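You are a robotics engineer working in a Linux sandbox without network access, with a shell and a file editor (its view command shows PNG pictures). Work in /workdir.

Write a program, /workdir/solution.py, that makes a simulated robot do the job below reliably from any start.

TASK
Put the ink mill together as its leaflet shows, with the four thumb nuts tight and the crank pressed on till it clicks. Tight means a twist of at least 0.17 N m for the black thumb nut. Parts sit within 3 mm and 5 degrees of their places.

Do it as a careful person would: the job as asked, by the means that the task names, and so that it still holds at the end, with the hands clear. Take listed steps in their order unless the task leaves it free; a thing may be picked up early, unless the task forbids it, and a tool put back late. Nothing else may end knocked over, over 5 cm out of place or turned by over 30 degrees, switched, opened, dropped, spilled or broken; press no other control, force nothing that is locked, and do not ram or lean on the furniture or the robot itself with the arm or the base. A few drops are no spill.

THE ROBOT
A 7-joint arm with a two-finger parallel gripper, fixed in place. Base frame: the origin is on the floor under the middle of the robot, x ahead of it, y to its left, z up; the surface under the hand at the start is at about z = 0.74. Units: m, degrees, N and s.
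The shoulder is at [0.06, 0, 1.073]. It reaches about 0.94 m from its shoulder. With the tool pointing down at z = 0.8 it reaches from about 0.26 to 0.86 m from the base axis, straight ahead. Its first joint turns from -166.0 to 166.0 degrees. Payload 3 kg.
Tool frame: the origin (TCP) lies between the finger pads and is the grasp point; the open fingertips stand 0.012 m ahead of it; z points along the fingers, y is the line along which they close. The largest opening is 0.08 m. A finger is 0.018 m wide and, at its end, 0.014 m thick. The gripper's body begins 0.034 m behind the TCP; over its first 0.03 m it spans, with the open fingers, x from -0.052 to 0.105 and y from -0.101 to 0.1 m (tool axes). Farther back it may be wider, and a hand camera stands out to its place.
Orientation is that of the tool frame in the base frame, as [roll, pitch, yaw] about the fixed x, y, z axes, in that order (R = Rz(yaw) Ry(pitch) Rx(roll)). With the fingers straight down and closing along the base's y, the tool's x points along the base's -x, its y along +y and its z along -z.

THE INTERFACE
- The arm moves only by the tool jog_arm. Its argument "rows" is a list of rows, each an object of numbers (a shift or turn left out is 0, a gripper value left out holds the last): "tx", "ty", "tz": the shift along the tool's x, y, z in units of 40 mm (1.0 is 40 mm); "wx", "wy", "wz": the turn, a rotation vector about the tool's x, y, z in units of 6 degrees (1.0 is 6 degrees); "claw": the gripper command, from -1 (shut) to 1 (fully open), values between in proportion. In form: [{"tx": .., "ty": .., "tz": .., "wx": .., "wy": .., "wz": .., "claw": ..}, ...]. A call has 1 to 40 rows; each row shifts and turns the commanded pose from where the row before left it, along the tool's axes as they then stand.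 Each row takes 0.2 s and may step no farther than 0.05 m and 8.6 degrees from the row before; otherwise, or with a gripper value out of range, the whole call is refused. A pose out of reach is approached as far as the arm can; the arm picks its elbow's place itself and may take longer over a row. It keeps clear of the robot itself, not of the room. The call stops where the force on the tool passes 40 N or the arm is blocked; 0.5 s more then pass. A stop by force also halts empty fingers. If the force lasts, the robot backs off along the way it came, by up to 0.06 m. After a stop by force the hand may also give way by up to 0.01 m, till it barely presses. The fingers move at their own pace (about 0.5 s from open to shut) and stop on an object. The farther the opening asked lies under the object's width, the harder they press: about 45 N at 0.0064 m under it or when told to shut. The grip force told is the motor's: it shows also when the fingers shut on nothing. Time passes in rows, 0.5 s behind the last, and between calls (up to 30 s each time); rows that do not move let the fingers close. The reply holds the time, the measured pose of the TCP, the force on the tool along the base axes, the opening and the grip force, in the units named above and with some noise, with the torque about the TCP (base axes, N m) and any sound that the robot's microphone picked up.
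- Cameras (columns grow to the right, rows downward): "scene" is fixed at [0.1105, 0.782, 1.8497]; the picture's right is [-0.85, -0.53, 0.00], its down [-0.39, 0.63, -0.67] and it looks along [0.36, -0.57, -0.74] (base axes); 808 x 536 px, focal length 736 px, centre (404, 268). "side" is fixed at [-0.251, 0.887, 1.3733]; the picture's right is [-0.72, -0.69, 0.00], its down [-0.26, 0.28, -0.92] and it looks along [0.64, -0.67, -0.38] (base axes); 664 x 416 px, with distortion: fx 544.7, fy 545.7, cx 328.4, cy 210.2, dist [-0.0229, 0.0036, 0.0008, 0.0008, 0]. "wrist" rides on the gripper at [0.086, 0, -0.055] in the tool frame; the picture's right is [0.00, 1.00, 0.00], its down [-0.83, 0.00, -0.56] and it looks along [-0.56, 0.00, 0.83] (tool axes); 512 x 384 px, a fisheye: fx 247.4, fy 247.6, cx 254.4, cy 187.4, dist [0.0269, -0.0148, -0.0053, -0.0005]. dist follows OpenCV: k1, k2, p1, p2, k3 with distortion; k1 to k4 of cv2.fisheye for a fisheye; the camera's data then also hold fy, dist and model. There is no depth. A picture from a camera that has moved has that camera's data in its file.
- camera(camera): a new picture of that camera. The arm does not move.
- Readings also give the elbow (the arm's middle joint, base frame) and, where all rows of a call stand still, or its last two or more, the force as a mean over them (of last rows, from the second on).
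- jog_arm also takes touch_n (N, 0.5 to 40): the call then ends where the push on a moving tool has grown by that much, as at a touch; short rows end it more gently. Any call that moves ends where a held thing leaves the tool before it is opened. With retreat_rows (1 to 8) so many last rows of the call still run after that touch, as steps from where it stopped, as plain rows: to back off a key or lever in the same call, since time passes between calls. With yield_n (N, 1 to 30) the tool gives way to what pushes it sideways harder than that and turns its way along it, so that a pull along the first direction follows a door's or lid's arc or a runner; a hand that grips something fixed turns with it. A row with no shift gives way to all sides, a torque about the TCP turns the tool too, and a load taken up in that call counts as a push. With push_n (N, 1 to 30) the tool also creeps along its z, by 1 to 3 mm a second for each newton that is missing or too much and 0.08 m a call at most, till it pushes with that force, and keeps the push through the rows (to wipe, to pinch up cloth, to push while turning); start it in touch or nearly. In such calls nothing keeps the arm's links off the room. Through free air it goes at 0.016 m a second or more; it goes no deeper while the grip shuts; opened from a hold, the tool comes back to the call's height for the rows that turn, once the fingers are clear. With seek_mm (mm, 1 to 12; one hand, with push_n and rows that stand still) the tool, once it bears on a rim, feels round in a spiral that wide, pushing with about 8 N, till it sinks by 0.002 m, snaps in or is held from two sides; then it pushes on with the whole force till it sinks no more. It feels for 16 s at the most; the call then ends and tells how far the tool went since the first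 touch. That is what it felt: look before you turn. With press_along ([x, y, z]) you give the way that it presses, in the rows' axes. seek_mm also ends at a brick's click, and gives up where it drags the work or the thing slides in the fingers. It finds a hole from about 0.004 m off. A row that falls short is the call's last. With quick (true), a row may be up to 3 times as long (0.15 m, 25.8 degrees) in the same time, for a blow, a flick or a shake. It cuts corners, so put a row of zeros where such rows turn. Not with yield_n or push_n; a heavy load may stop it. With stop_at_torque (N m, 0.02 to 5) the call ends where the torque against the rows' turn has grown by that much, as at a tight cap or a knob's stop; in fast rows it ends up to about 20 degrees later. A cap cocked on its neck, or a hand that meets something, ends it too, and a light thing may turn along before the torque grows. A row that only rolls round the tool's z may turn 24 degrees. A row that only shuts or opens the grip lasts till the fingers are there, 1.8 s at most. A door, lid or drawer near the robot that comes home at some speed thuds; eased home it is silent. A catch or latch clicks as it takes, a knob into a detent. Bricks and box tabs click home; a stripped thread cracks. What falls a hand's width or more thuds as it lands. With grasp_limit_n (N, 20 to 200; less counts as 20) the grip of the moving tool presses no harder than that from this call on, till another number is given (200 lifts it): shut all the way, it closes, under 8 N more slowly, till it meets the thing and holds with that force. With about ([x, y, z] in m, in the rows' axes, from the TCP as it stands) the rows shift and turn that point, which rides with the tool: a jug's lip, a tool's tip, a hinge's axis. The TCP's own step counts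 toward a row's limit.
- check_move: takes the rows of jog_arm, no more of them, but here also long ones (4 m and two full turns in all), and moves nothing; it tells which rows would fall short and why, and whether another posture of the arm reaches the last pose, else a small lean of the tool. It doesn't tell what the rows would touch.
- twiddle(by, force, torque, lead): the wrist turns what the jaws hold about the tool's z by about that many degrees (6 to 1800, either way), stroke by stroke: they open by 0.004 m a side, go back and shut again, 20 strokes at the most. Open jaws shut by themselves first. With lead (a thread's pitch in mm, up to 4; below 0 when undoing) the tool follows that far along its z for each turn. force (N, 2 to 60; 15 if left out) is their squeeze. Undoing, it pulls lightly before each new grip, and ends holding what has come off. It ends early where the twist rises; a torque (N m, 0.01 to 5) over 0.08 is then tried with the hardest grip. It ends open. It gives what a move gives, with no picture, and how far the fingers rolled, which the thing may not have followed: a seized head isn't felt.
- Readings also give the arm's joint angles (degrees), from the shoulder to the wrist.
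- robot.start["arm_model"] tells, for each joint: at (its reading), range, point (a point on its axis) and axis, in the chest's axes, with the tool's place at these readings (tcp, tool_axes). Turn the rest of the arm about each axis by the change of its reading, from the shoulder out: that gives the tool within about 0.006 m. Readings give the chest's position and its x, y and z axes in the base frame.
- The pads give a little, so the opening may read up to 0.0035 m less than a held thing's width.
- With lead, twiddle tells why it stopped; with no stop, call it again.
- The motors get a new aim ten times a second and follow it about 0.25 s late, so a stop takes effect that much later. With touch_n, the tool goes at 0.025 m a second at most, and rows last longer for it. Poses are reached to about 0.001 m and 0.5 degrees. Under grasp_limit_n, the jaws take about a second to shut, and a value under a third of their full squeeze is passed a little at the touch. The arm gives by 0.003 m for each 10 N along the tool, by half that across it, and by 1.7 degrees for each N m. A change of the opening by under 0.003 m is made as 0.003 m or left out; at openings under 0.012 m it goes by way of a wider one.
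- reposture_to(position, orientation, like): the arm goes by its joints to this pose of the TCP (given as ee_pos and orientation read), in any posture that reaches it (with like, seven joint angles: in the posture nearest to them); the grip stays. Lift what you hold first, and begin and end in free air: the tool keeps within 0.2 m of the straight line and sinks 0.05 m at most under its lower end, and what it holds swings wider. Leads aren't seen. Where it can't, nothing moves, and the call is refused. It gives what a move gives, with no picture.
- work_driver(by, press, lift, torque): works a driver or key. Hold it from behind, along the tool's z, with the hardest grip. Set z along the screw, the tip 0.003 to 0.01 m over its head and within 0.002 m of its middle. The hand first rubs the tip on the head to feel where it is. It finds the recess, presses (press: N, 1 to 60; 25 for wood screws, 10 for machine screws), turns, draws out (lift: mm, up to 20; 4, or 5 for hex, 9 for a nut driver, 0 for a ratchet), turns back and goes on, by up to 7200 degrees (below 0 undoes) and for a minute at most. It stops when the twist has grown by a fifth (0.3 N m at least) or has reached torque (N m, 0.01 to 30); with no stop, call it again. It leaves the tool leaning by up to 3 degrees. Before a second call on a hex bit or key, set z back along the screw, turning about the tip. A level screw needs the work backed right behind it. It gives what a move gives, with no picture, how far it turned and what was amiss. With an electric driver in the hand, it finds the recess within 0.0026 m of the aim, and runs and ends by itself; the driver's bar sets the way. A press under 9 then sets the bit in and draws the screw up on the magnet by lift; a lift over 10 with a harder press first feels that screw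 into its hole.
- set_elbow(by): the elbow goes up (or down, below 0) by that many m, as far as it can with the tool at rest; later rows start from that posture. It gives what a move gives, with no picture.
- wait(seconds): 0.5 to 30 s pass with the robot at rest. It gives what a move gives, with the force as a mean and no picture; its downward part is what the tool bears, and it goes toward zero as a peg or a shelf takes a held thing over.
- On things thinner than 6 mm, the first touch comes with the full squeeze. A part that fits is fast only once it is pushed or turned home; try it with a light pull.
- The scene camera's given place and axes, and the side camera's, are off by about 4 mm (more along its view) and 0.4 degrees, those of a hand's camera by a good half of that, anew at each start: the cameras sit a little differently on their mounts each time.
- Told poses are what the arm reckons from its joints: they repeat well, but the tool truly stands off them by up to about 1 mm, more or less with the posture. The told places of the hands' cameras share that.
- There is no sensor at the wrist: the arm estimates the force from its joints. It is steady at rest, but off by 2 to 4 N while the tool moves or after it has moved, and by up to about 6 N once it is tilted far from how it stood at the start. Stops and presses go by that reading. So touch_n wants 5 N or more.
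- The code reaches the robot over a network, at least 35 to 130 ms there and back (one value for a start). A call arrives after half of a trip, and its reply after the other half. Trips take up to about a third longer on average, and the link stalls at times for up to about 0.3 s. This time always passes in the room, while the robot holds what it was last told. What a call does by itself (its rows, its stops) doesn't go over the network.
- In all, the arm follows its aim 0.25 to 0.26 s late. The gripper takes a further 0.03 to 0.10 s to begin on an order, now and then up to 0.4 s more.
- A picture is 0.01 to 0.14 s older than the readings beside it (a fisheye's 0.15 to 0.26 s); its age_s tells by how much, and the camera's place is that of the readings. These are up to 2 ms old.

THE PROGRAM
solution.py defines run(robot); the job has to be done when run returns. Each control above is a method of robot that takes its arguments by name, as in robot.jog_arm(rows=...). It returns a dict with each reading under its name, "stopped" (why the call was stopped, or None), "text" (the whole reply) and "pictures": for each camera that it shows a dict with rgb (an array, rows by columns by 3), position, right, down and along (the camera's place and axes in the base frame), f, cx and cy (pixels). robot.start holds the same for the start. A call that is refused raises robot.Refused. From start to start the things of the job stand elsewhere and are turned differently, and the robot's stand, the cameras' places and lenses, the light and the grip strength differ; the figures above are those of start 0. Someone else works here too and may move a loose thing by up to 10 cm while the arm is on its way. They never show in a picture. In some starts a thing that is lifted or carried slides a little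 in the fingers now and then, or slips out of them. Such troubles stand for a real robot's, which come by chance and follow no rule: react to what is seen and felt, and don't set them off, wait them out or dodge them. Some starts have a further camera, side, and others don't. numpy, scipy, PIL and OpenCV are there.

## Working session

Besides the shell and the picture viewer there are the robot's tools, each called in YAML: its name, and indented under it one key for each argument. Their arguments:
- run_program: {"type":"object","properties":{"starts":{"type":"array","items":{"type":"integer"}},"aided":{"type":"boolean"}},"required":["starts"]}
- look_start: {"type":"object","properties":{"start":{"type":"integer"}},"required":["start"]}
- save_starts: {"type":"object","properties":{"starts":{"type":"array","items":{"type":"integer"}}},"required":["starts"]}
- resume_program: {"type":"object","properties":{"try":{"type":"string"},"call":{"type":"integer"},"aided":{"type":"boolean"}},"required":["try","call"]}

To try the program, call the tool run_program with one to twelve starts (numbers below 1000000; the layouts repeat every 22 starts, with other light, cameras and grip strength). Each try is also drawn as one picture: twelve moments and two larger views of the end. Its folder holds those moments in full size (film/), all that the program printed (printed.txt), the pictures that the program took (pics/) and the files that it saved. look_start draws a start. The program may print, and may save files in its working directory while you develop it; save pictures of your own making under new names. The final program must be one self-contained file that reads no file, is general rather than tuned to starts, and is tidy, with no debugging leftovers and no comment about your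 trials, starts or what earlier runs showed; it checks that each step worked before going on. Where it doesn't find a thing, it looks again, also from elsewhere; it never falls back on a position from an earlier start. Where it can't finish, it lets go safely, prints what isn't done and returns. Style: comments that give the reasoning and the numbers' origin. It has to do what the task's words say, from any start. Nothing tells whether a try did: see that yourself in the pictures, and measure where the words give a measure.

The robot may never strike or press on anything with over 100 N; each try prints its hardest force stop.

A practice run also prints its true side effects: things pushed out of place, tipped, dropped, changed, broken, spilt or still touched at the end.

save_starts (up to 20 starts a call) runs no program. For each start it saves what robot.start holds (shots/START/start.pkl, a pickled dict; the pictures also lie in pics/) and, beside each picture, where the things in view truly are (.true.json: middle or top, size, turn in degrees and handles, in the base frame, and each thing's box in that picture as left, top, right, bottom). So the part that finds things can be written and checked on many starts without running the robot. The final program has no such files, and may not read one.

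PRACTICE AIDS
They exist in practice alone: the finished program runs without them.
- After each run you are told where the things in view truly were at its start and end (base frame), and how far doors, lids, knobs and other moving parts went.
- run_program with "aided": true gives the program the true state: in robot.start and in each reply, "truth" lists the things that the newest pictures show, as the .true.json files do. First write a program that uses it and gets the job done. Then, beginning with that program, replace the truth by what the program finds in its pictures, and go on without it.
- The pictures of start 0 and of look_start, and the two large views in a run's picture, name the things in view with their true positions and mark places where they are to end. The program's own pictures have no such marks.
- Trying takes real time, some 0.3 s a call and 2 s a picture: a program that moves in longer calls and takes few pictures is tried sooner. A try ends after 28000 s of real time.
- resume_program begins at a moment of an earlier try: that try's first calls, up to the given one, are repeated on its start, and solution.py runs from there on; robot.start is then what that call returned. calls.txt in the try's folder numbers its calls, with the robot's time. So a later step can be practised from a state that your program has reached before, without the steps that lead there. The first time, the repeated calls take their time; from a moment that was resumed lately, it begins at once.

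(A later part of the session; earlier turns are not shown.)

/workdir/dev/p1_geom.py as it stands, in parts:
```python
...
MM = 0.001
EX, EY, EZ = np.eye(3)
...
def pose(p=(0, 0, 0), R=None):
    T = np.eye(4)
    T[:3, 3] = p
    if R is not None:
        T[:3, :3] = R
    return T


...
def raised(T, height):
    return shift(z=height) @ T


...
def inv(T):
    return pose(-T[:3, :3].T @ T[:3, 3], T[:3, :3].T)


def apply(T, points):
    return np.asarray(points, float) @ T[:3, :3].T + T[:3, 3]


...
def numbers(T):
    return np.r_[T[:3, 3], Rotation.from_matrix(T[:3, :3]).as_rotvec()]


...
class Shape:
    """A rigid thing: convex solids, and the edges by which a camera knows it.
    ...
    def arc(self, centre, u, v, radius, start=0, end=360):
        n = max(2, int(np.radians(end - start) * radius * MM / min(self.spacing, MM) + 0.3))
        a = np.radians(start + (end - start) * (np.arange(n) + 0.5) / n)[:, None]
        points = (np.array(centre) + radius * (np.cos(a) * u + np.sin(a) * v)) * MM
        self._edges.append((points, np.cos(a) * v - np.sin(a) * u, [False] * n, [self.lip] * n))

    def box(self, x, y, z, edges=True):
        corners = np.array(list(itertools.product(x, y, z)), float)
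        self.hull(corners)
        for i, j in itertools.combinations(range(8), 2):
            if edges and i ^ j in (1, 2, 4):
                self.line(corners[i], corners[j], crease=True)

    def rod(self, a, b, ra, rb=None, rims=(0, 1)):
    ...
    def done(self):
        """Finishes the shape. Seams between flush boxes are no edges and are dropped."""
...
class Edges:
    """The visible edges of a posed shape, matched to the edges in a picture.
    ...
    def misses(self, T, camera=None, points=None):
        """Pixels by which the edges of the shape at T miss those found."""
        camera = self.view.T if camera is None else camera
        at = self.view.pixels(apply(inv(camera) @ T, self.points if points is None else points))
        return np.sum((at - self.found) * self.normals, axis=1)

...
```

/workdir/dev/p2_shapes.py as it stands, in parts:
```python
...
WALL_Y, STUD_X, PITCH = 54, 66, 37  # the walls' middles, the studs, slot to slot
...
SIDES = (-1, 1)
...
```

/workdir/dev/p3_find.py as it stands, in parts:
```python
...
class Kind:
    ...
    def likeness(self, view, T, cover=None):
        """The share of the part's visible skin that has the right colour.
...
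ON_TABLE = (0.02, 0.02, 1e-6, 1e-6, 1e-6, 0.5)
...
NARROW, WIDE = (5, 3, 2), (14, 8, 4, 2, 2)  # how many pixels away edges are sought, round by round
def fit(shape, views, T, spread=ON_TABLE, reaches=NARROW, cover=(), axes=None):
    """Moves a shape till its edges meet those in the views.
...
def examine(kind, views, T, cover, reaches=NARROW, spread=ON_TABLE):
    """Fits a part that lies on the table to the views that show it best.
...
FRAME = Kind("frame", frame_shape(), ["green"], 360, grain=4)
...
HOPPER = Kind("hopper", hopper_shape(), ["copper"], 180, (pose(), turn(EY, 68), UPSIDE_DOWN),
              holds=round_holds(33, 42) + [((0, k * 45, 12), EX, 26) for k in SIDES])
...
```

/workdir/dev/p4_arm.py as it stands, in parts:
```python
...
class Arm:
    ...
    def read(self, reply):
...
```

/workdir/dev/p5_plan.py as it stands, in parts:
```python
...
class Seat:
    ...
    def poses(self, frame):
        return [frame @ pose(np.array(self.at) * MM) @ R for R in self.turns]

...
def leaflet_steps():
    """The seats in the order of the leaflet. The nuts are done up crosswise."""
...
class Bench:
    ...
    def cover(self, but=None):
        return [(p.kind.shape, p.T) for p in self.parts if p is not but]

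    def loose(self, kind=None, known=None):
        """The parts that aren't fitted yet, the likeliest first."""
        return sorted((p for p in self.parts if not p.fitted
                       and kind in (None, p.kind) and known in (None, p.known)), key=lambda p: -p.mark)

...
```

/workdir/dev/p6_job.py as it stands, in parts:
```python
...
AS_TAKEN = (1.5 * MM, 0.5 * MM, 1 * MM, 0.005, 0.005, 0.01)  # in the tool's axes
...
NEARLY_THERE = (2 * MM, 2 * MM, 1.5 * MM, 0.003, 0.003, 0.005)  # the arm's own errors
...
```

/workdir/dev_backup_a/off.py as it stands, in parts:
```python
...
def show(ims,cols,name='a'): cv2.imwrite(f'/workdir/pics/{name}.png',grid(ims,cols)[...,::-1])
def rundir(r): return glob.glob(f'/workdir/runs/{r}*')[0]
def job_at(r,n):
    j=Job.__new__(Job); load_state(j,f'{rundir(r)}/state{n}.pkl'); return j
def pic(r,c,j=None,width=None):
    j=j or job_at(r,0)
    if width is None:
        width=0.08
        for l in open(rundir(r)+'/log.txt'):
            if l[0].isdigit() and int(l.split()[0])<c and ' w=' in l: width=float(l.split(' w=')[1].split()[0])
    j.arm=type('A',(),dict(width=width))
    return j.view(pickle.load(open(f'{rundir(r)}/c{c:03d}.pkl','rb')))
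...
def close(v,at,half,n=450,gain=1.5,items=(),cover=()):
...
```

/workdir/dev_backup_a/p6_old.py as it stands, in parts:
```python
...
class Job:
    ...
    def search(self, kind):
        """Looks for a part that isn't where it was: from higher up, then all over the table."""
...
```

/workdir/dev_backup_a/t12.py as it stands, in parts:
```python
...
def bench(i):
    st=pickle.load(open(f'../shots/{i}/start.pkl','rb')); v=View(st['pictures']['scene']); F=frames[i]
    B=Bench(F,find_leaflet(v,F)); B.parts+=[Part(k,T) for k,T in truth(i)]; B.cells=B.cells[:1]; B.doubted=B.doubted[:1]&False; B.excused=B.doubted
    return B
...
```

View /workdir/pics/a.png

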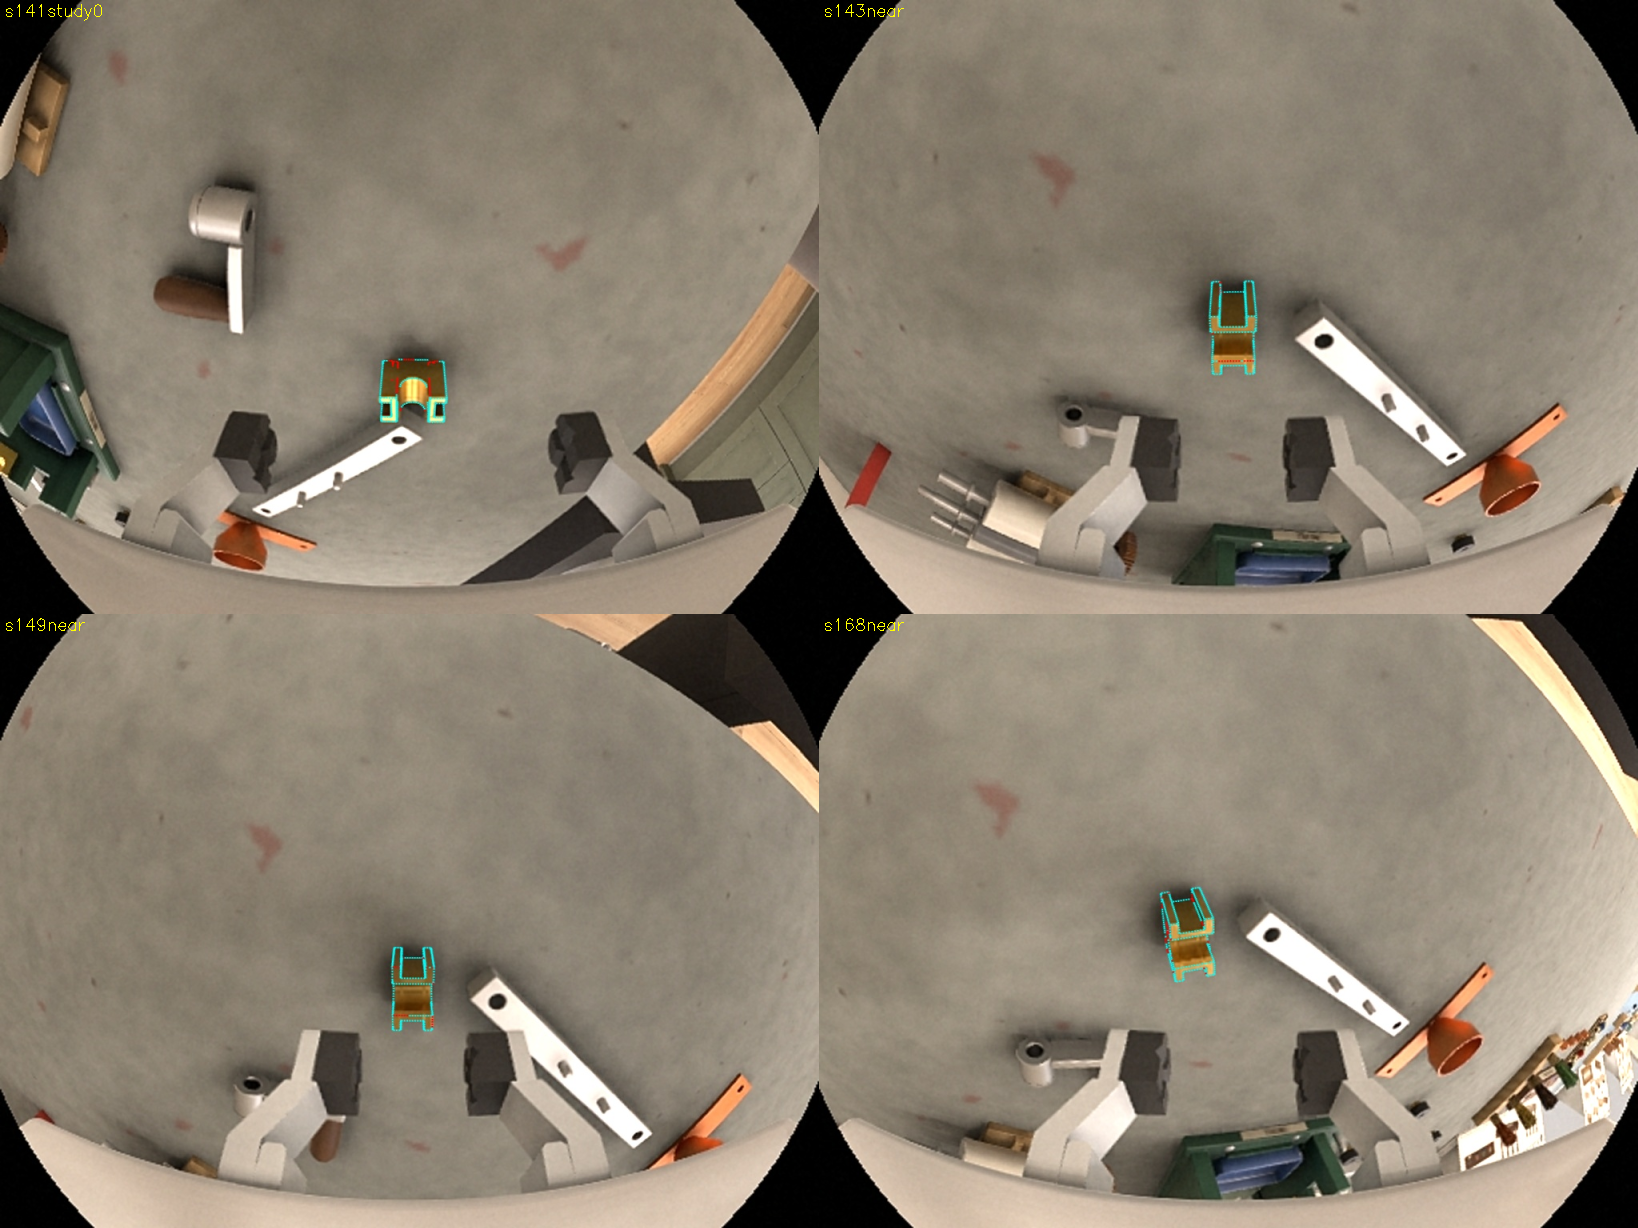

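```bash
cd /workdir/dev && cat off.py; grep -n "cap bar" ../runs/020_start25/log.txt | head; ls ../runs/020_start25 | grep -v -E '^(c[0-9]|s[0-9]|state)'
```

```text
import json,pickle,time,sys,glob,os
exec(''.join(open(f'/workdir/dev/{f}').read() for f in ('p1_geom.py','p2_shapes.py','p3_find.py','p4_arm.py','p5_plan.py','p6_job.py','x_dev.py')))
def note(*a): print('#',*map(_fmt,a))
def sketch(*a): pass
def grid(ims,cols):
    ims=list(ims)
    while len(ims)%cols: ims.append(np.zeros_like(ims[0]))
    return np.vstack([np.hstack(ims[i:i+cols]) for i in range(0,len(ims),cols)])
def show(ims,cols,name='a'): cv2.imwrite(f'/workdir/pics/{name}.png',grid(ims,cols)[...,::-1])
def rundir(r): return glob.glob(f'/workdir/runs/{r}*')[0]
def job_at(r,n):
    j=Job.__new__(Job); load_state(j,f'{rundir(r)}/state{n}.pkl'); return j
def pic(r,c,j=None,width=None):
    j=j or job_at(r,0)
    if width is None:
        width=0.08
        for l in open(rundir(r)+'/log.txt'):
            if l[0].isdigit() and int(l.split()[0])<c and ' w=' in l: width=float(l.split(' w=')[1].split()[0])
    j.arm=type('A',(),dict(width=width))
    return j.view(pickle.load(open(f'{rundir(r)}/c{c:03d}.pkl','rb')))
def ortho(v,T,hx,hy,s=0.2,gain=1.8,tick=10):
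    """plane z=0 of T; picture right=+x, up=+y; mm"""
    g=np.mgrid[-hx:hx:s,hy:-hy:-s].T; P=apply(T,np.dstack([g,0*g[...,0]])*MM)
    im=np.clip(v.sample(v.project(P),v.rgb.astype(np.float32))*gain,0,255).astype(np.uint8).copy()
    for i in range(-int(hx/tick),int(hx/tick)+1):
        u=int(round((hx+i*tick)/s)); cv2.putText(im,str(i*tick),(u-8,10),0,0.33,(255,255,0),1)
        for j in range(-int(hy/tick),int(hy/tick)+1):
            w=int(round((hy-j*tick)/s)); cv2.circle(im,(u,w),1,(255,0,255) if i and j else (255,255,0),-1)
            if i==0: cv2.putText(im,str(j*tick),(0,w+3),0,0.33,(255,255,0),1)
    return im
def close(v,at,half,n=450,gain=1.5,items=(),cover=()):
    c=v.project(np.array(at)); r=half*v.focal[0]/np.linalg.norm(at-v.eye); k=n/2/r
    M=np.array([[k,0,n/2-k*c[0]],[0,k,n/2-k*c[1]]]); im=np.clip(cv2.warpAffine(v.rgb,M,(n,n),flags=cv2.INTER_CUBIC)*float(gain),0,255).astype(np.uint8)
    for sh,T in items:
        e=Edges(v,sh,T,2,[*v.cover,*cover])
        if not len(e.points): continue
        for p,m,s in zip(v.project(apply(T,e.points))*k+M[:,2],e.misses(T),e.strength):
            cv2.circle(im,(int(p[0]*16),int(p[1]*16)),10,(0,255,255) if abs(m)<1 and s>6 else (255,0,0),-1,cv2.LINE_AA,4)
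    return im
KN=dict(dish=DISH,block=BLOCK,white=ROLLER,grey=DRIVE,bar=BAR,nut=NUT,hopper=HOPPER,guard=GUARD)
def truth(i):
    seen={}
    for c in ['scene','wrist','side']:
        for t in json.load(open(f'/workdir/shots/{i}/pics/000_{c}.true.json'))['things']: seen[tuple(t['centre'])]=t
    out=[]
    for t in seen.values():
        k=t['name'].split()[-1]; x,y,z=t['centre']; a=t['yaw']
        if k=='roller':
            k=t['name'].split()[0]
            if k=='white': T=shift(x,y,.7637)@turn(EZ,a+180)@shift(0,-0.0065,0)
            else: T=shift(x,y,.7637)@turn(EZ,a)@shift(0,0.001,0)
        else: T=shift(x,y,.74)@turn(EZ,a+90)
        out.append((KN[k],T))
    return out
fmt=_fmt
33:# found cap bar 0.833 [0.0916 0.202 -0.000149] 0
37:# found cap bar 0.758 [-0.174 -0.0215 2.4e-05] 0
445:# close look cap bar 0.944 [0.1 -0.0 -0.0 | -0.0 -0.0 -0.0]
478:# close look cap bar 0.0125 [-13.2 -0.1 0.0 | -0.0 -0.0 -0.1]
483:# found cap bar 0.915 [-0.243 -0.0186 4.21e-05] 0
491:# studied cap bar 0.886 0 [-3.1e-10 -2.47e-10 1]
495:# close look cap bar 0.892 [0.0 -0.1 -0.0 | -0.0 -0.0 0.0]
calls.txt
film
film.png
log.txt
pics
printed.txt
solution.py
```

```bash
cd /workdir/dev && cat > t.py <<'E'
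import glob,re,numpy as np
for d in sorted(glob.glob('/workdir/runs/0[12]*')):
    try: L=open(d+'/log.txt').read().split('\n')
    except: continue
    n=None; take=None
    for i,l in enumerate(L):
        if '====' in l: n=l.split()[3]
        if l.startswith('# gripped'):
            take=i
        if l.startswith('# MISS it slipped'):
            calls=[x for x in L[take-1:i] if x[:1].isdigit() and 'p=[' in x]
            P=[np.array(eval(re.search(r'p=(\[.*?\])',x)[1])) for x in calls]; t=[float(re.search(r't=([\d.]+)',x)[1]) for x in calls]
            f=[x for x in L[i:i+60] if x.startswith('# found') or x.startswith('# studied')][:2]
            print(d[-11:],n,len(calls),'dt %.1f'%(t[-1]-t[0]),'moved',np.round(P[-1]-P[0],2),' | '.join(x[2:70] for x in f))
E
python t.py
```

```text
/013_start0 4 2 dt 1.4 moved [-0.    0.    0.04] found bearing block 0.868 [-0.118 0.156 8.9e-05] [-3.04e-12 3.5e-12 
013_start13 4 2 dt 1.4 moved [0.   0.   0.04] found bearing block 0.767 [0.117 -0.0574 7.8e-05] [1.41e-13 -7.48e-1 | found bearing block 0.267 [0.0883 -0.181 0.000173] [-5.15e-12 -2e-12
013_start13 16 3 dt 3.1 moved [-0.   -0.    0.14] found hopper 0.314 [0.0916 0.223 0.0358] [2.18e-13 -5.05e-13 -1] | found hopper 0.323 [0.0849 0.22 0.0358] [-2.2e-11 -2.24e-11 -1]
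/013_start9 3 2 dt 1.3 moved [ 0.   -0.    0.04] found bearing block 0.787 [0.056 0.395 -0.000478] [-4.72e-12 -6.47e- | found bearing block 0.826 [0.056 0.393 -0.000476] [-9.51e-12 -6.78e-
/013_start9 3 2 dt 1.5 moved [-0.   -0.    0.04] found bearing block 0.826 [0.056 0.393 -0.000476] [-9.51e-12 -6.78e-
/013_start9 11 2 dt 1.3 moved [-0.   -0.    0.04] found cap bar 0.952 [-0.322 0.105 -0.000165] [-7.15e-11 -2.03e-10 1]
/014_start7 10 2 dt 1.3 moved [-0.    0.    0.04] studied cap bar 0.562 0 [2.52e-11 2.37e-10 1] | studied cap bar 0.466 106 [0.0119 0.96 -0.279]
015_start23 11 2 dt 1.3 moved [-0.    0.    0.04] found cap bar 0.733 [-0.271 0.36 -0.000285] 0 | studied cap bar 0.793 0 [-3.48e-10 -1.91e-11 1]
015_start24 10 3 dt 4.2 moved [ 0.09 -0.04  0.14] found cap bar 0.708 [-0.223 0.17 -0.000189] 0 | studied cap bar 0.629 0.0945 [0.000103 0.00165 1]
015_start25 4 4 dt 4.7 moved [ 0.01 -0.02  0.14] found bearing block 0.858 [-0.106 0.388 0.00722] 90 | found bearing block 0.311 [-0.113 0.509 -0.000227] 0
015_start26 10 4 dt 4.1 moved [ 0.   -0.01  0.14] found cap bar 0.88 [-0.0207 0.345 -0.00037] 0 | studied cap bar 0.754 0 [1.67e-11 2.46e-11 1]
015_start26 11 2 dt 1.7 moved [-0.    0.    0.04] found cap bar 0.89 [-0.0596 0.454 -0.000507] 0 | studied cap bar 0.898 0 [-3.52e-10 -1.94e-10 1]
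015_start26 16 2 dt 1.2 moved [-0.    0.    0.04] found hopper 0.904 [0.213 0.329 -0.000182] 0 | found hopper 0.299 [0.0688 0.595 -0.00055] 0
015_start32 2 3 dt 3.1 moved [ 0.03 -0.    0.14] found bearing block 0.865 [-0.226 0.177 0.00717] 90 | found drive roller 0.526 [0.0675 -0.186 0.0239] 0
015_start32 4 2 dt 1.2 moved [-0.    0.    0.04] found bearing block 0.888 [-0.0985 0.357 -0.000476] 0 | found drive roller 0.261 [-0.107 0.718 0.0235] 2.24
015_start32 12 3 dt 3.3 moved [ 0.03 -0.03  0.14] found thumb nut 0.854 [0.000242 0.291 0.0113] 90 | studied thumb nut 0.83 90 [1.05e-14 1 -6.88e-12]
015_start34 0 2 dt 1.5 moved [-0.   -0.    0.04] found dish 0.847 [-0.206 -0.0549 0.000199] 0 | found drive roller 0.298 [0.0814 -0.0895 0.0184] 0
020_start28 14 3 dt 4.3 moved [ 0.07 -0.04  0.14] found thumb nut 0.911 [-0.165 0.185 -0.000218] 0 | studied thumb nut 0.787 0 [2.28e-11 5.27e-12 1]
020_start31 1 4 dt 5.2 moved [ 0.05 -0.04  0.14] found bearing block 0.812 [-0.0994 0.183 -0.000128] 0 | studied bearing block 0.669 0.679 [-0.00126 0.0118 1]
```

```bash
cd /workdir/dev && cat t16.py; cat > t.py <<'E'
from off import *
import re
def held(r,step,which=-1):
    n=None; out=[]
    for l in open(rundir(r)+'/log.txt'):
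        if '====' in l: n=l.split()[3]
        elif n==str(step) and l.startswith('# take'): out=[]
        elif n==str(step) and 'picture' in l and 'held' in l: out.append(int(l.split()[2][1:-4]))
        elif n==str(step) and l.startswith('# felt'): return out[which]
if __name__=='__main__':
  ims=[]
  for s in (25,30,31,33,38,41):
    r=f'020_start{s}'; c=held(r,16); j=job_at(r,16); v=pic(r,c,j)
    ims.append(close(v,v.tool[:3,3],0.034,600,1.3))
  show(ims,3)
E
cp t.py hh.py; python t.py
```

```text
exec(open('off.py').read())
def dish(P):
    s = Shape(1.5, "blue")
    ox,oy,r,oz,ix,iy,ir,iz,bx,by,br,bz=P
    for s.lip, x, y, r_, z in ((1,ox,oy,r,oz), (-1,ix,iy,ir,iz), (-1,bx,by,br,bz)):
        for j in SIDES:
            s.line((j * x, r_ - y, z), (j * x, y - r_, z))
            s.line((r_ - x, j * y, z), (x - r_, j * y, z))
            for k in SIDES:
                s.arc((j * (x - r_), k * (y - r_), z), j * EX, k * EY, r_, 0, 90)
    s.hull([(j * (x - a), k * (y - b), z) for j in SIDES for k in SIDES
            for x, y, z in ((ox,oy,min(oz,iz)), (bx-.1,by-.1, 0)) for a, b in ((0, 8), (2.4, 2.4), (8, 0))])
    return s.done()
cases=[]
for d in sorted(glob.glob('/workdir/runs/015*')):
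    r=d.split('/')[-1]; j=job_at(r,0); p=j.bench.loose(DISH)[0]
    names=[l.split()[2] for l in itertools.takewhile(lambda l:'==== step 1 ' not in l,open(d+'/log.txt')) if l.startswith('# picture')]
    c=int([n for n in names if 'near' in n][0][1:4]); v=pic(r,c,j); cov=j.bench.cover(p)
    T=examine(DISH,[v],p.T,cov,WIDE)[0]; cases.append((r,'near',v,T,ON_TABLE,cov,None))
    c=int([n for n in names if 'held' in n][0][1:4]); v=pic(r,c,j)
    G=raised(v.tool,0.7604-v.tool[2,3]); H=inv(G)@T; H[1,3]=0
    cases.append((r,'held',v,fit(DISH.shape,[v],v.tool@H,SLID,(8,5,3,2),cov,v.tool)[0],AS_TAKEN,cov,v.tool))
def score(P,verbose=False):
    sh=dish(P) if P is not None else DISH.shape; o=[]; e2=[]
    for r,tag,v,T,spread,cov,axes in cases:
        T2,s=fit(sh,[v],T,spread,(4,3,2),cov,axes); o.append(s)
        e=Edges(v,sh,T2,2,[*cov,*v.cover]); m=e.misses(T2); e2.append(np.sum(e.share*np.exp(-.5*(m/.5)**2)*(e.strength>6))/e.share.sum())
    if verbose: print(np.round(o[::2],2),'\n',np.round(o[1::2],2))
    return np.mean(e2)
del cases[21]

r='015_start33'; j=job_at(r,0); p=j.bench.loose(DISH)[0]; cov=j.bench.cover(p)
for c in (42,44,46):
    v=pic(r,c,j); T=[T for m,k,T in detect([DISH],[v],cov)][0]; cases.append((r,'near',v,T,ON_TABLE,cov,None))
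cases+=[cases[20]]*2+[cases[-2]]
rng=np.random.default_rng(0)
P=np.array([26.9, 39.9, 8, 14,24.8, 37.8, 6.5, 15,26, 39, 7, 1.0]); best=score(P,True); print(best)
for it in range(500):
    Q=P+rng.normal(size=12)*0.25*np.array([1,1,2,1.5]*3)*(rng.random(12)<0.35); Q[1::4]=Q[0::4]+Q[1]-Q[0]; s=score(Q)
    if s>best: P,best=Q,s
print(P.round(1).tolist(),best); score(P,True)
```

View /workdir/pics/a.png

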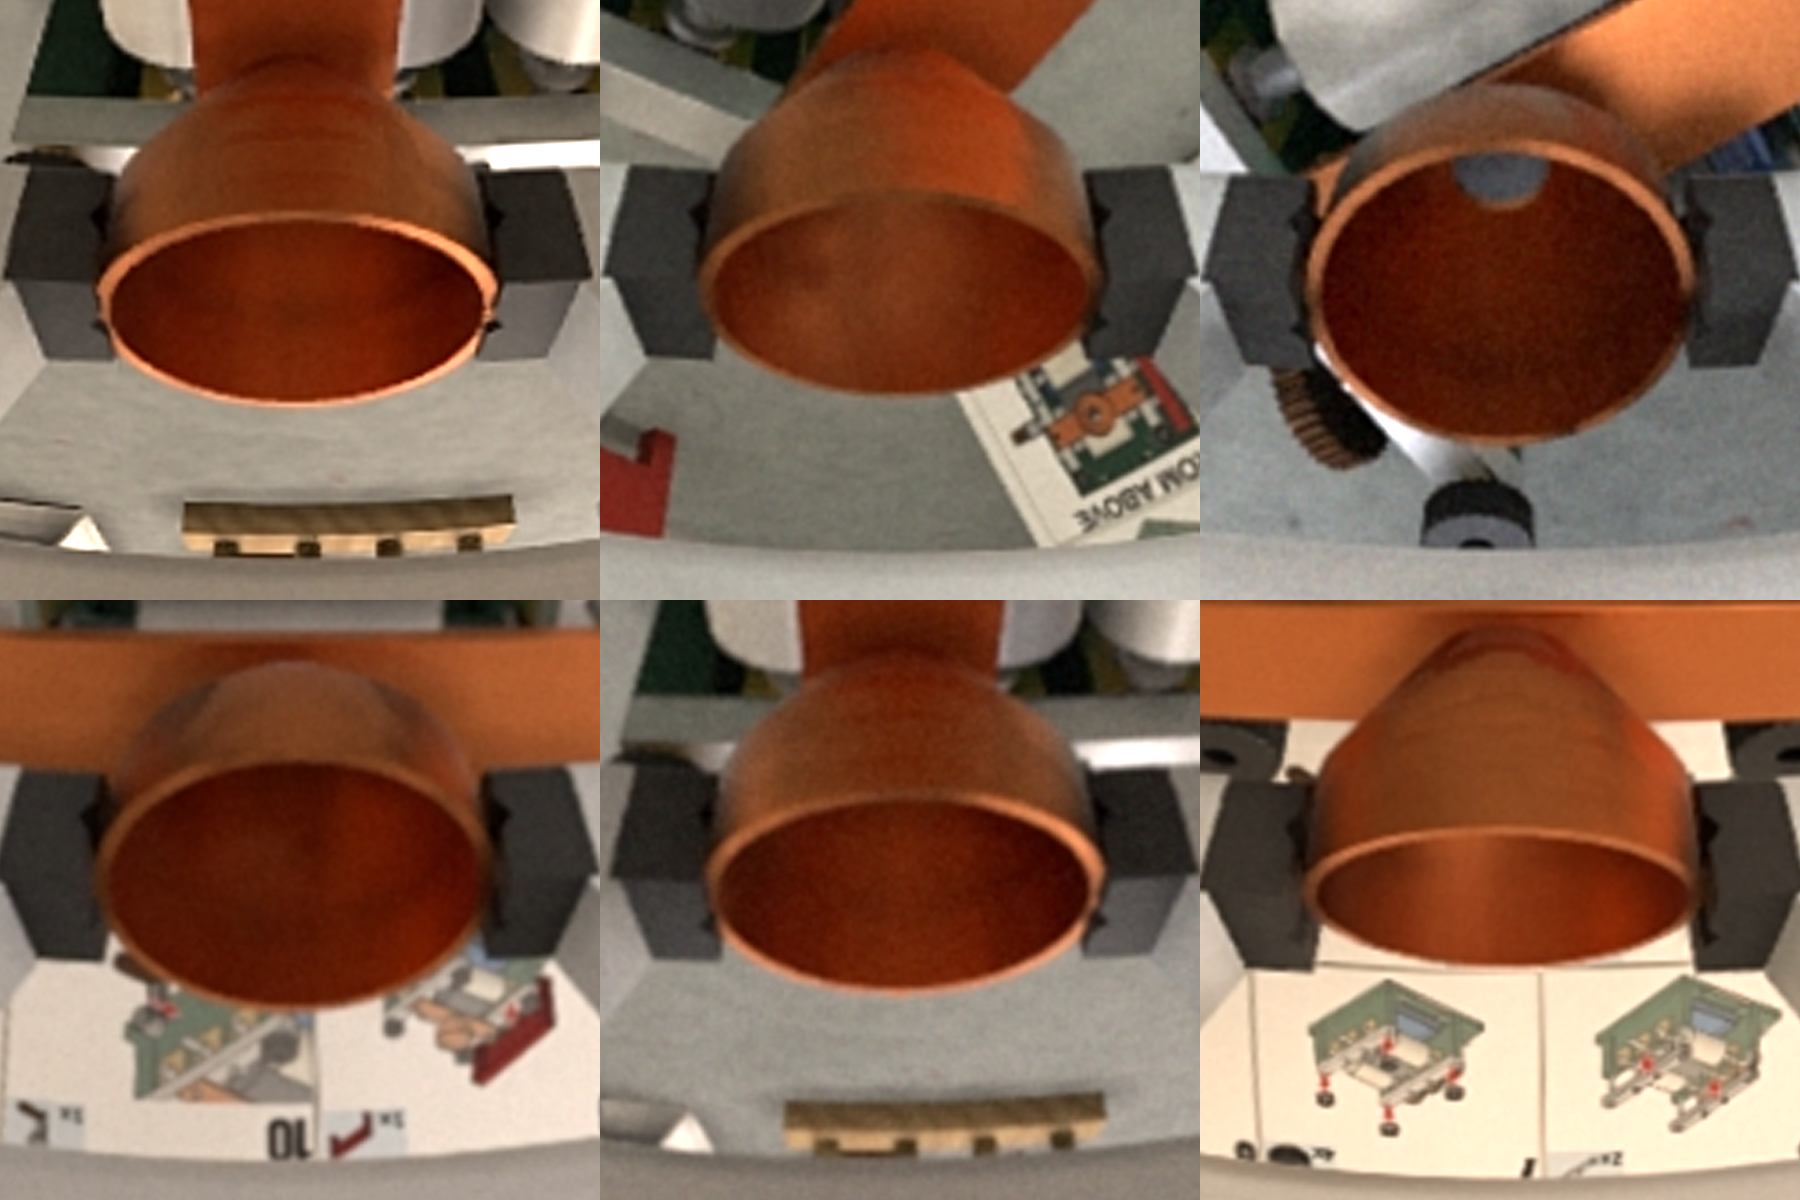

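```bash
cd /workdir/dev && cat > t17.py <<'E'
from hh import *
def hopper(P):
    ro,zo,ri,zi,r0,z0,rb,z1,px,py,pz,rh=P
    s = Shape(1.5, "copper")
    s.box((-px, px), (-py, py), (0, pz))
    s.rod((0, 0, z0), (0, 0, z1), r0, rb, rims=())
    s.rod((0, 0, z1), (0, 0, min(zo,zi)-0.1), rb, rims=())
    for k in SIDES:
        s.arc((0, k * WALL_Y, pz), EX, EY, rh)
    for s.lip, r, z in ((1, ro, zo), (-1, ri, zi)):
        s.arc((0, 0, z), EX, EY, r)
    return s.done()
cases=[]
for d in sorted(glob.glob('/workdir/runs/020*'))+sorted(glob.glob('/workdir/runs/015*')):
    r=d.split('/')[-1]
    if not os.path.exists(d+'/state17.pkl') and r!='020_start31' or r=='020_start36': continue
    j=job_at(r,16); p=j.bench.loose(HOPPER)[0]; cov=j.bench.cover(p)
    L=open(d+'/log.txt').read().split('==== step 16 ')[1].split('==== step 17')[0]
    if 'slipped' in L: continue
    names=[l.split()[2] for l in L.split('\n') if l.startswith('# picture')]
    c=int([n for n in names if 'near' in n][0][1:-4]); v=pic(r,c,j)
    T,m=examine(HOPPER,[v],p.T,cov,WIDE)
    if m>0.5: cases.append((r,'near',v,T,ON_TABLE,cov,None))
    v=pic(r,held(r,16),j)
    goals=[fit(HOPPER.shape,[v],raised(g,0.028),(3*MM,)*3+(.02,)*3,(8,5,3,2),cov) for g in leaflet_steps()[16].poses(j.bench.frame.T)]
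    T,s=max(goals,key=lambda f:f[1]); print(r,round(m,2),round(s,2))
    if s>0.6: cases.append((r,'held',v,T,(1.5*MM,.5*MM,1.5*MM,.005,.01,.02),cov,v.tool))
    if r!='020_start31':
        v=pic(r,int([n for n in names if n.endswith('in')][-1][1:-2]),j); v.T=j.bench.frame.T@inv(fit(FRAME.shape,[v],j.bench.frame.T,NEARLY_THERE,NARROW,j.bench.cover(j.bench.frame),pose(v.tool[:3,3]))[0])@v.T
        cases.append((r,'in',v,leaflet_steps()[16].poses(j.bench.frame.T)[0],(.7*MM,.7*MM,.3*MM,.002,.002,.01),cov,None))
def score(P,verbose=False):
    sh=hopper(P) if P is not None else HOPPER.shape; o={}; e2=[]
    for r,tag,v,T,spread,cov,axes in cases:
        T2,s=fit(sh,[v],T,spread,(3,2),cov,axes); o.setdefault(tag,[]).append(s)
        e=Edges(v,sh,T2,2,[*cov,*v.cover]); m=e.misses(T2); e2.append(np.sum(e.share*np.exp(-.5*(m/.5)**2)*(e.strength>6))/e.share.sum())
        if verbose and tag=='in': o.setdefault('out',[]).append((T2-T)[2,3]/MM)
    if verbose:
        for k in o: print(k,np.round(o[k],2))
    return np.mean(e2)
if __name__=='__main__':
  print(score(None,True))
  rng=np.random.default_rng(0)
  P=np.array([22,36,20,36,9.5,2.8,22,20,13,61,2.8,2.9]); best=score(P,True); print(best); t=time.time()
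  while time.time()-t<420:
    Q=P+rng.normal(size=12)*0.2*np.array([1,1.5,1,1.5,3,0,1,3,.5,.7,.5,.5])*(rng.random(12)<0.3); s=score(Q)
    if s>best: P,best=Q,s
  print(P.round(1).tolist(),best); score(P,True)
E
python t17.py
```

```text
020_start25 0.93 0.94
020_start28 0.78 0.96
020_start30 0.86 0.82
020_start31 0.88 0.85
020_start33 0.86 0.87
020_start35 0.75 0.82
020_start37 0.81 0.89
020_start38 0.9 0.91
020_start39 0.8 0.93
020_start40 0.89 0.92
020_start41 0.85 0.91
015_start23 0.65 0.95
015_start24 0.86 0.8
015_start27 0.86 0.96
015_start29 0.89 0.97
015_start32 0.77 0.88
015_start34 0.8 0.95
near [0.97 0.83 0.91 0.95 0.97 0.81 0.87 0.94 0.89 0.94 0.9  0.73 0.94 0.92 0.92 0.9  0.92]
held [0.94 0.96 0.82 0.85 0.87 0.82 0.89 0.91 0.93 0.92 0.9  0.94 0.81 0.96 0.96 0.87 0.95]
in [0.97 0.97 0.77 0.85 0.82 0.89 0.97 0.86 0.97 0.84 0.67 0.89 0.97 0.96 0.87 0.98]
out [ 0.07 -0.03  0.26  0.49  0.12  0.   -0.1   0.23  0.28  0.03  0.44  0.13  0.11  0.03  0.36  0.02]
0.7696714840667093
near [0.92 0.89 0.87 0.88 0.79 0.76 0.81 0.77 0.85 0.89 0.77 0.73 0.78 0.88 0.91 0.84 0.89]
held [0.94 0.93 0.87 0.91 0.85 0.87 0.95 0.91 0.89 0.91 0.94 0.95 0.83 0.95 0.94 0.97 0.96]
in [0.9  0.84 0.86 0.7  0.86 0.83 0.84 0.96 0.86 0.99 0.84 0.7  0.86 0.83 0.85 0.82]
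out [ 0.04  0.04 -0.1   0.17 -0.28  0.13 -0.06 -0.33  0.12 -0.49  0.87  0.28 -0.09 -0.21  0.14 -0.04]
0.728317770264748
[22.1, 35.6, 20.2, 35.9, 9.8, 2.8, 21.9, 21.6, 12.9, 60.8, 2.8, 2.9] 0.7713774757779427
near [0.97 0.9  0.95 0.9  0.79 0.92 0.89 0.8  0.88 0.93 0.9  0.78 0.77 0.95 0.96 0.92 0.95]
held [0.96 0.93 0.89 0.9  0.86 0.89 0.95 0.92 0.93 0.92 0.98 0.96 0.85 0.95 0.95 0.98 0.95]
in [0.91 0.85 0.84 0.7  0.87 0.86 0.85 0.97 0.83 0.96 0.79 0.69 0.85 0.82 0.86 0.83]
out [ 0.26  0.38  0.04  0.2   0.05  0.17  0.34  0.01  0.49 -0.14  0.94  0.38  0.28  0.14  0.25  0.21]
```

```bash
cd /workdir/dev && cat > t.py <<'E'
from hh import *
def hopper(mode):
    s = Shape(1.5, "copper")
    s.box((-12.9, 12.9), (-60.8, 60.8), (0, 2.8))
    s.rod((0, 0, 2.8), (0, 0, 21.5), 9.8, 21.9, rims=())
    s.rod((0, 0, 21.5), (0, 0, 35.5), 21.9, rims=())
    for k in SIDES:
        s.arc((0, k * WALL_Y, 2.8), EX, EY, 2.9)
    for s.lip, r, z in ((1, 22.1, 35.6), (-1*mode, 20.2, 35.9)):
        s.arc((0, 0, z), EX, EY, r)
    return s.done()
shapes=[HOPPER.shape,hopper(1),hopper(0)]; E=[]
for d in sorted(glob.glob('/workdir/runs/020*'))+sorted(glob.glob('/workdir/runs/015*')):
    r=d.split('/')[-1]
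    if not os.path.exists(d+'/state17.pkl') and r!='020_start31' or r=='020_start36': continue
    j=job_at(r,16); p=j.bench.loose(HOPPER)[0]; cov=j.bench.cover(p)
    L=open(d+'/log.txt').read().split('==== step 16 ')[1].split('==== step 17')[0]
    if 'slipped' in L or 'SLID' in L: continue
    v=pic(r,held(r,16),j); v0=pic(r,held(r,16,0),j)
    goals=[fit(HOPPER.shape,[v],raised(g,0.028),(3*MM,)*3+(.02,)*3,(8,5,3,2),cov) for g in leaflet_steps()[16].poses(j.bench.frame.T)]
    H=inv(v.tool)@max(goals,key=lambda f:f[1])[0]; row=[]; e=[]
    for sh in shapes:
        hs=[]
        for w in (v0,v):
            T=w.tool@H
            for _ in range(3): T,s=fit(sh,[w],T,AS_TAKEN,(4,3,2),cov,w.tool)
            hs.append(inv(w.tool)@T)
        D=inv(hs[0])@hs[1]; holes=np.array([[0,54,0],[0,-54,0]])*MM
        dd=(apply(D,holes)-holes)/MM; e.append(np.abs(dd[:,:2]).max())
        D=inv(H)@hs[1]; row.append(fmt(numbers(D))+' %.2f %.1f'%(s,e[-1]))
    E.append(e); print(r[-2:],*row,[l for l in L.split('\n') if l.startswith('# felt')][0][7:12],sep='  ')
print(np.mean(E,0))
E
python t.py
```

```text
25  [0.0 -0.0 -0.0 | 0.0 -0.0 0.0] 0.93 0.0  [-0.0 0.3 -0.4 | 0.9 0.0 -0.0] 0.95 0.1  [-0.0 0.2 0.2 | 0.1 0.0 -0.0] 0.93 0.1  0.115
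30  [0.0 0.0 0.0 | 0.0 -0.0 -0.0] 0.82 0.4  [-0.2 -0.1 -0.4 | -0.7 -0.0 0.3] 0.88 0.6  [-0.0 -0.1 -0.1 | -0.3 -0.1 0.1] 0.86 0.2  7.74 
31  [0.0 -0.0 0.0 | 0.0 0.0 0.0] 0.85 0.1  [0.1 -0.1 -0.1 | -0.3 -0.1 -0.1] 0.91 0.1  [0.1 -0.1 0.1 | -0.2 -0.1 -0.1] 0.90 0.1  8.63 
33  [0.0 0.0 -0.0 | -0.0 -0.0 -0.0] 0.87 0.2  [-0.2 0.0 0.0 | -0.0 0.2 -0.0] 0.87 0.2  [-0.2 -0.0 0.1 | 0.0 0.2 -0.0] 0.90 0.2  -0.10
35  [-0.0 0.0 -0.0 | 0.0 0.0 0.0] 0.83 0.7  [-0.3 -0.1 -0.5 | -0.7 -0.0 0.4] 0.88 0.7  [-0.1 -0.1 -0.0 | -0.2 -0.0 0.1] 0.88 0.4  4.85 
37  [-0.0 0.0 -0.0 | 0.0 0.0 0.0] 0.89 0.1  [0.0 -0.1 0.1 | -0.1 -0.0 0.0] 0.96 0.1  [0.0 -0.1 0.1 | -0.1 -0.0 0.0] 0.95 0.1  -0.04
38  [-0.0 -0.0 -0.0 | 0.0 0.0 -0.0] 0.91 0.2  [-0.0 0.3 -0.4 | 0.9 0.0 0.0] 0.92 0.1  [-0.0 0.2 0.1 | 0.3 0.0 0.0] 0.92 0.1  -0.26
39  [0.0 -0.0 -0.0 | -0.0 -0.0 0.0] 0.93 0.1  [0.0 0.3 -0.4 | 0.9 -0.0 0.0] 0.94 0.0  [0.0 0.2 0.1 | 0.2 -0.0 0.0] 0.92 0.0  2.38 
40  [0.0 -0.0 0.0 | -0.0 -0.0 0.0] 0.92 0.1  [0.0 0.3 -0.4 | 0.9 -0.0 0.1] 0.93 0.1  [0.0 0.3 0.2 | 0.2 -0.0 0.0] 0.92 0.1  0.356
41  [0.0 0.0 0.0 | 0.0 0.0 0.0] 0.91 0.1  [-0.0 -0.0 -0.1 | -0.0 -0.2 -0.1] 0.98 0.1  [0.1 -0.0 0.0 | 0.0 -0.2 -0.1] 0.97 0.2  2.53 
23  [-0.0 -0.0 -0.0 | 0.0 0.0 -0.0] 0.94 0.2  [0.3 -0.0 0.1 | -0.0 -0.1 0.0] 0.96 0.2  [0.3 0.0 0.1 | -0.0 -0.1 0.0] 0.97 0.2  0.657
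24  [0.2 -0.0 -0.1 | -0.0 -0.1 -0.1] 0.82 0.3  [0.3 -0.1 -0.8 | -0.7 0.3 -0.0] 0.86 0.4  [0.2 -0.1 -0.6 | -0.6 0.2 -0.2] 0.81 0.2  0.469
27  [0.0 0.0 -0.0 | 0.0 -0.0 -0.0] 0.96 0.1  [0.0 -0.3 -0.4 | -0.9 -0.0 -0.1] 0.96 0.1  [0.0 -0.3 0.2 | -0.2 -0.0 -0.0] 0.93 0.2  0.488
29  [0.0 0.0 0.0 | -0.0 -0.0 0.0] 0.96 0.1  [-0.0 0.3 -0.5 | 1.1 -0.0 -0.0] 0.95 0.0  [0.0 0.3 0.2 | 0.2 -0.0 0.0] 0.93 0.0  5.02 
32  [0.0 0.0 0.0 | -0.0 0.0 -0.0] 0.87 0.1  [0.2 0.0 0.2 | -0.0 -0.1 -0.0] 0.98 0.1  [0.2 0.0 0.2 | -0.0 -0.1 -0.0] 0.96 0.1  0.146
34  [0.0 0.0 -0.0 | 0.0 -0.0 0.0] 0.95 0.2  [-0.0 0.3 -0.5 | 1.0 -0.0 0.0] 0.93 0.2  [0.0 0.2 0.2 | 0.1 -0.0 0.0] 0.93 0.2  0.458
[0.18 0.19 0.14]
```

```bash
cd /workdir/dev && cat > t.py <<'E'
from off import *
R=[]
for d in sorted(glob.glob('/workdir/runs/020*')):
    r=d.split('/')[-1]; L=open(d+'/log.txt').read()
    for n in range(0,17):
        seg=L.split(f'==== step {n} ')[1].split('==== step')[0]
        names=[l.split()[2] for l in seg.split('\n') if l.startswith('# picture') and 'near' in l]
        if not names: continue
        j=job_at(r,n); v=pic(r,int(names[0][1:-4]),j)
        for p in j.bench.loose(known=True):
            dist=np.linalg.norm(v.eye-p.T[:3,3])
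            if dist<0.35:
                cov=j.bench.cover(p); share,seen=p.kind.likeness(v,p.T,cov)
                if seen>0.6:
                    m=examine(p.kind,[v],p.T,cov)[1]; R.append((share,m/p.mark))
                    if share<0.6 or m<0.5*p.mark: print(r[-2:],n,names[0],p.kind.name,'d %.2f share %.2f seen %.2f mark %.2f was %.2f'%(dist,share,seen,m,p.mark))
print(len(R))
E
python t.py | tail -70
```

```text
25 8 s200near cap bar d 0.30 share 0.52 seen 0.96 mark 0.02 was 0.76
25 11 s249near cap bar d 0.16 share 0.38 seen 1.00 mark 0.00 was 0.76
31 5 s120near white roller d 0.31 share 0.93 seen 0.63 mark 0.00 was 0.66
33 6 s127near white roller d 0.23 share 0.96 seen 0.66 mark 0.00 was 0.64
35 8 s157near thumb nut d 0.31 share 0.58 seen 1.00 mark 0.58 was 0.98
35 11 s206near cap bar d 0.15 share 0.59 seen 1.00 mark 0.61 was 0.70
37 5 s100near bearing block d 0.14 share 0.00 seen 1.00 mark 0.00 was 0.86
39 3 s073near bearing block d 0.15 share 0.00 seen 1.00 mark 0.00 was 0.67
40 11 s219near crank d 0.13 share 0.97 seen 0.62 mark 0.00 was 0.79
41 8 s159near drive roller d 0.10 share 0.76 seen 0.94 mark 0.24 was 0.58
575
```

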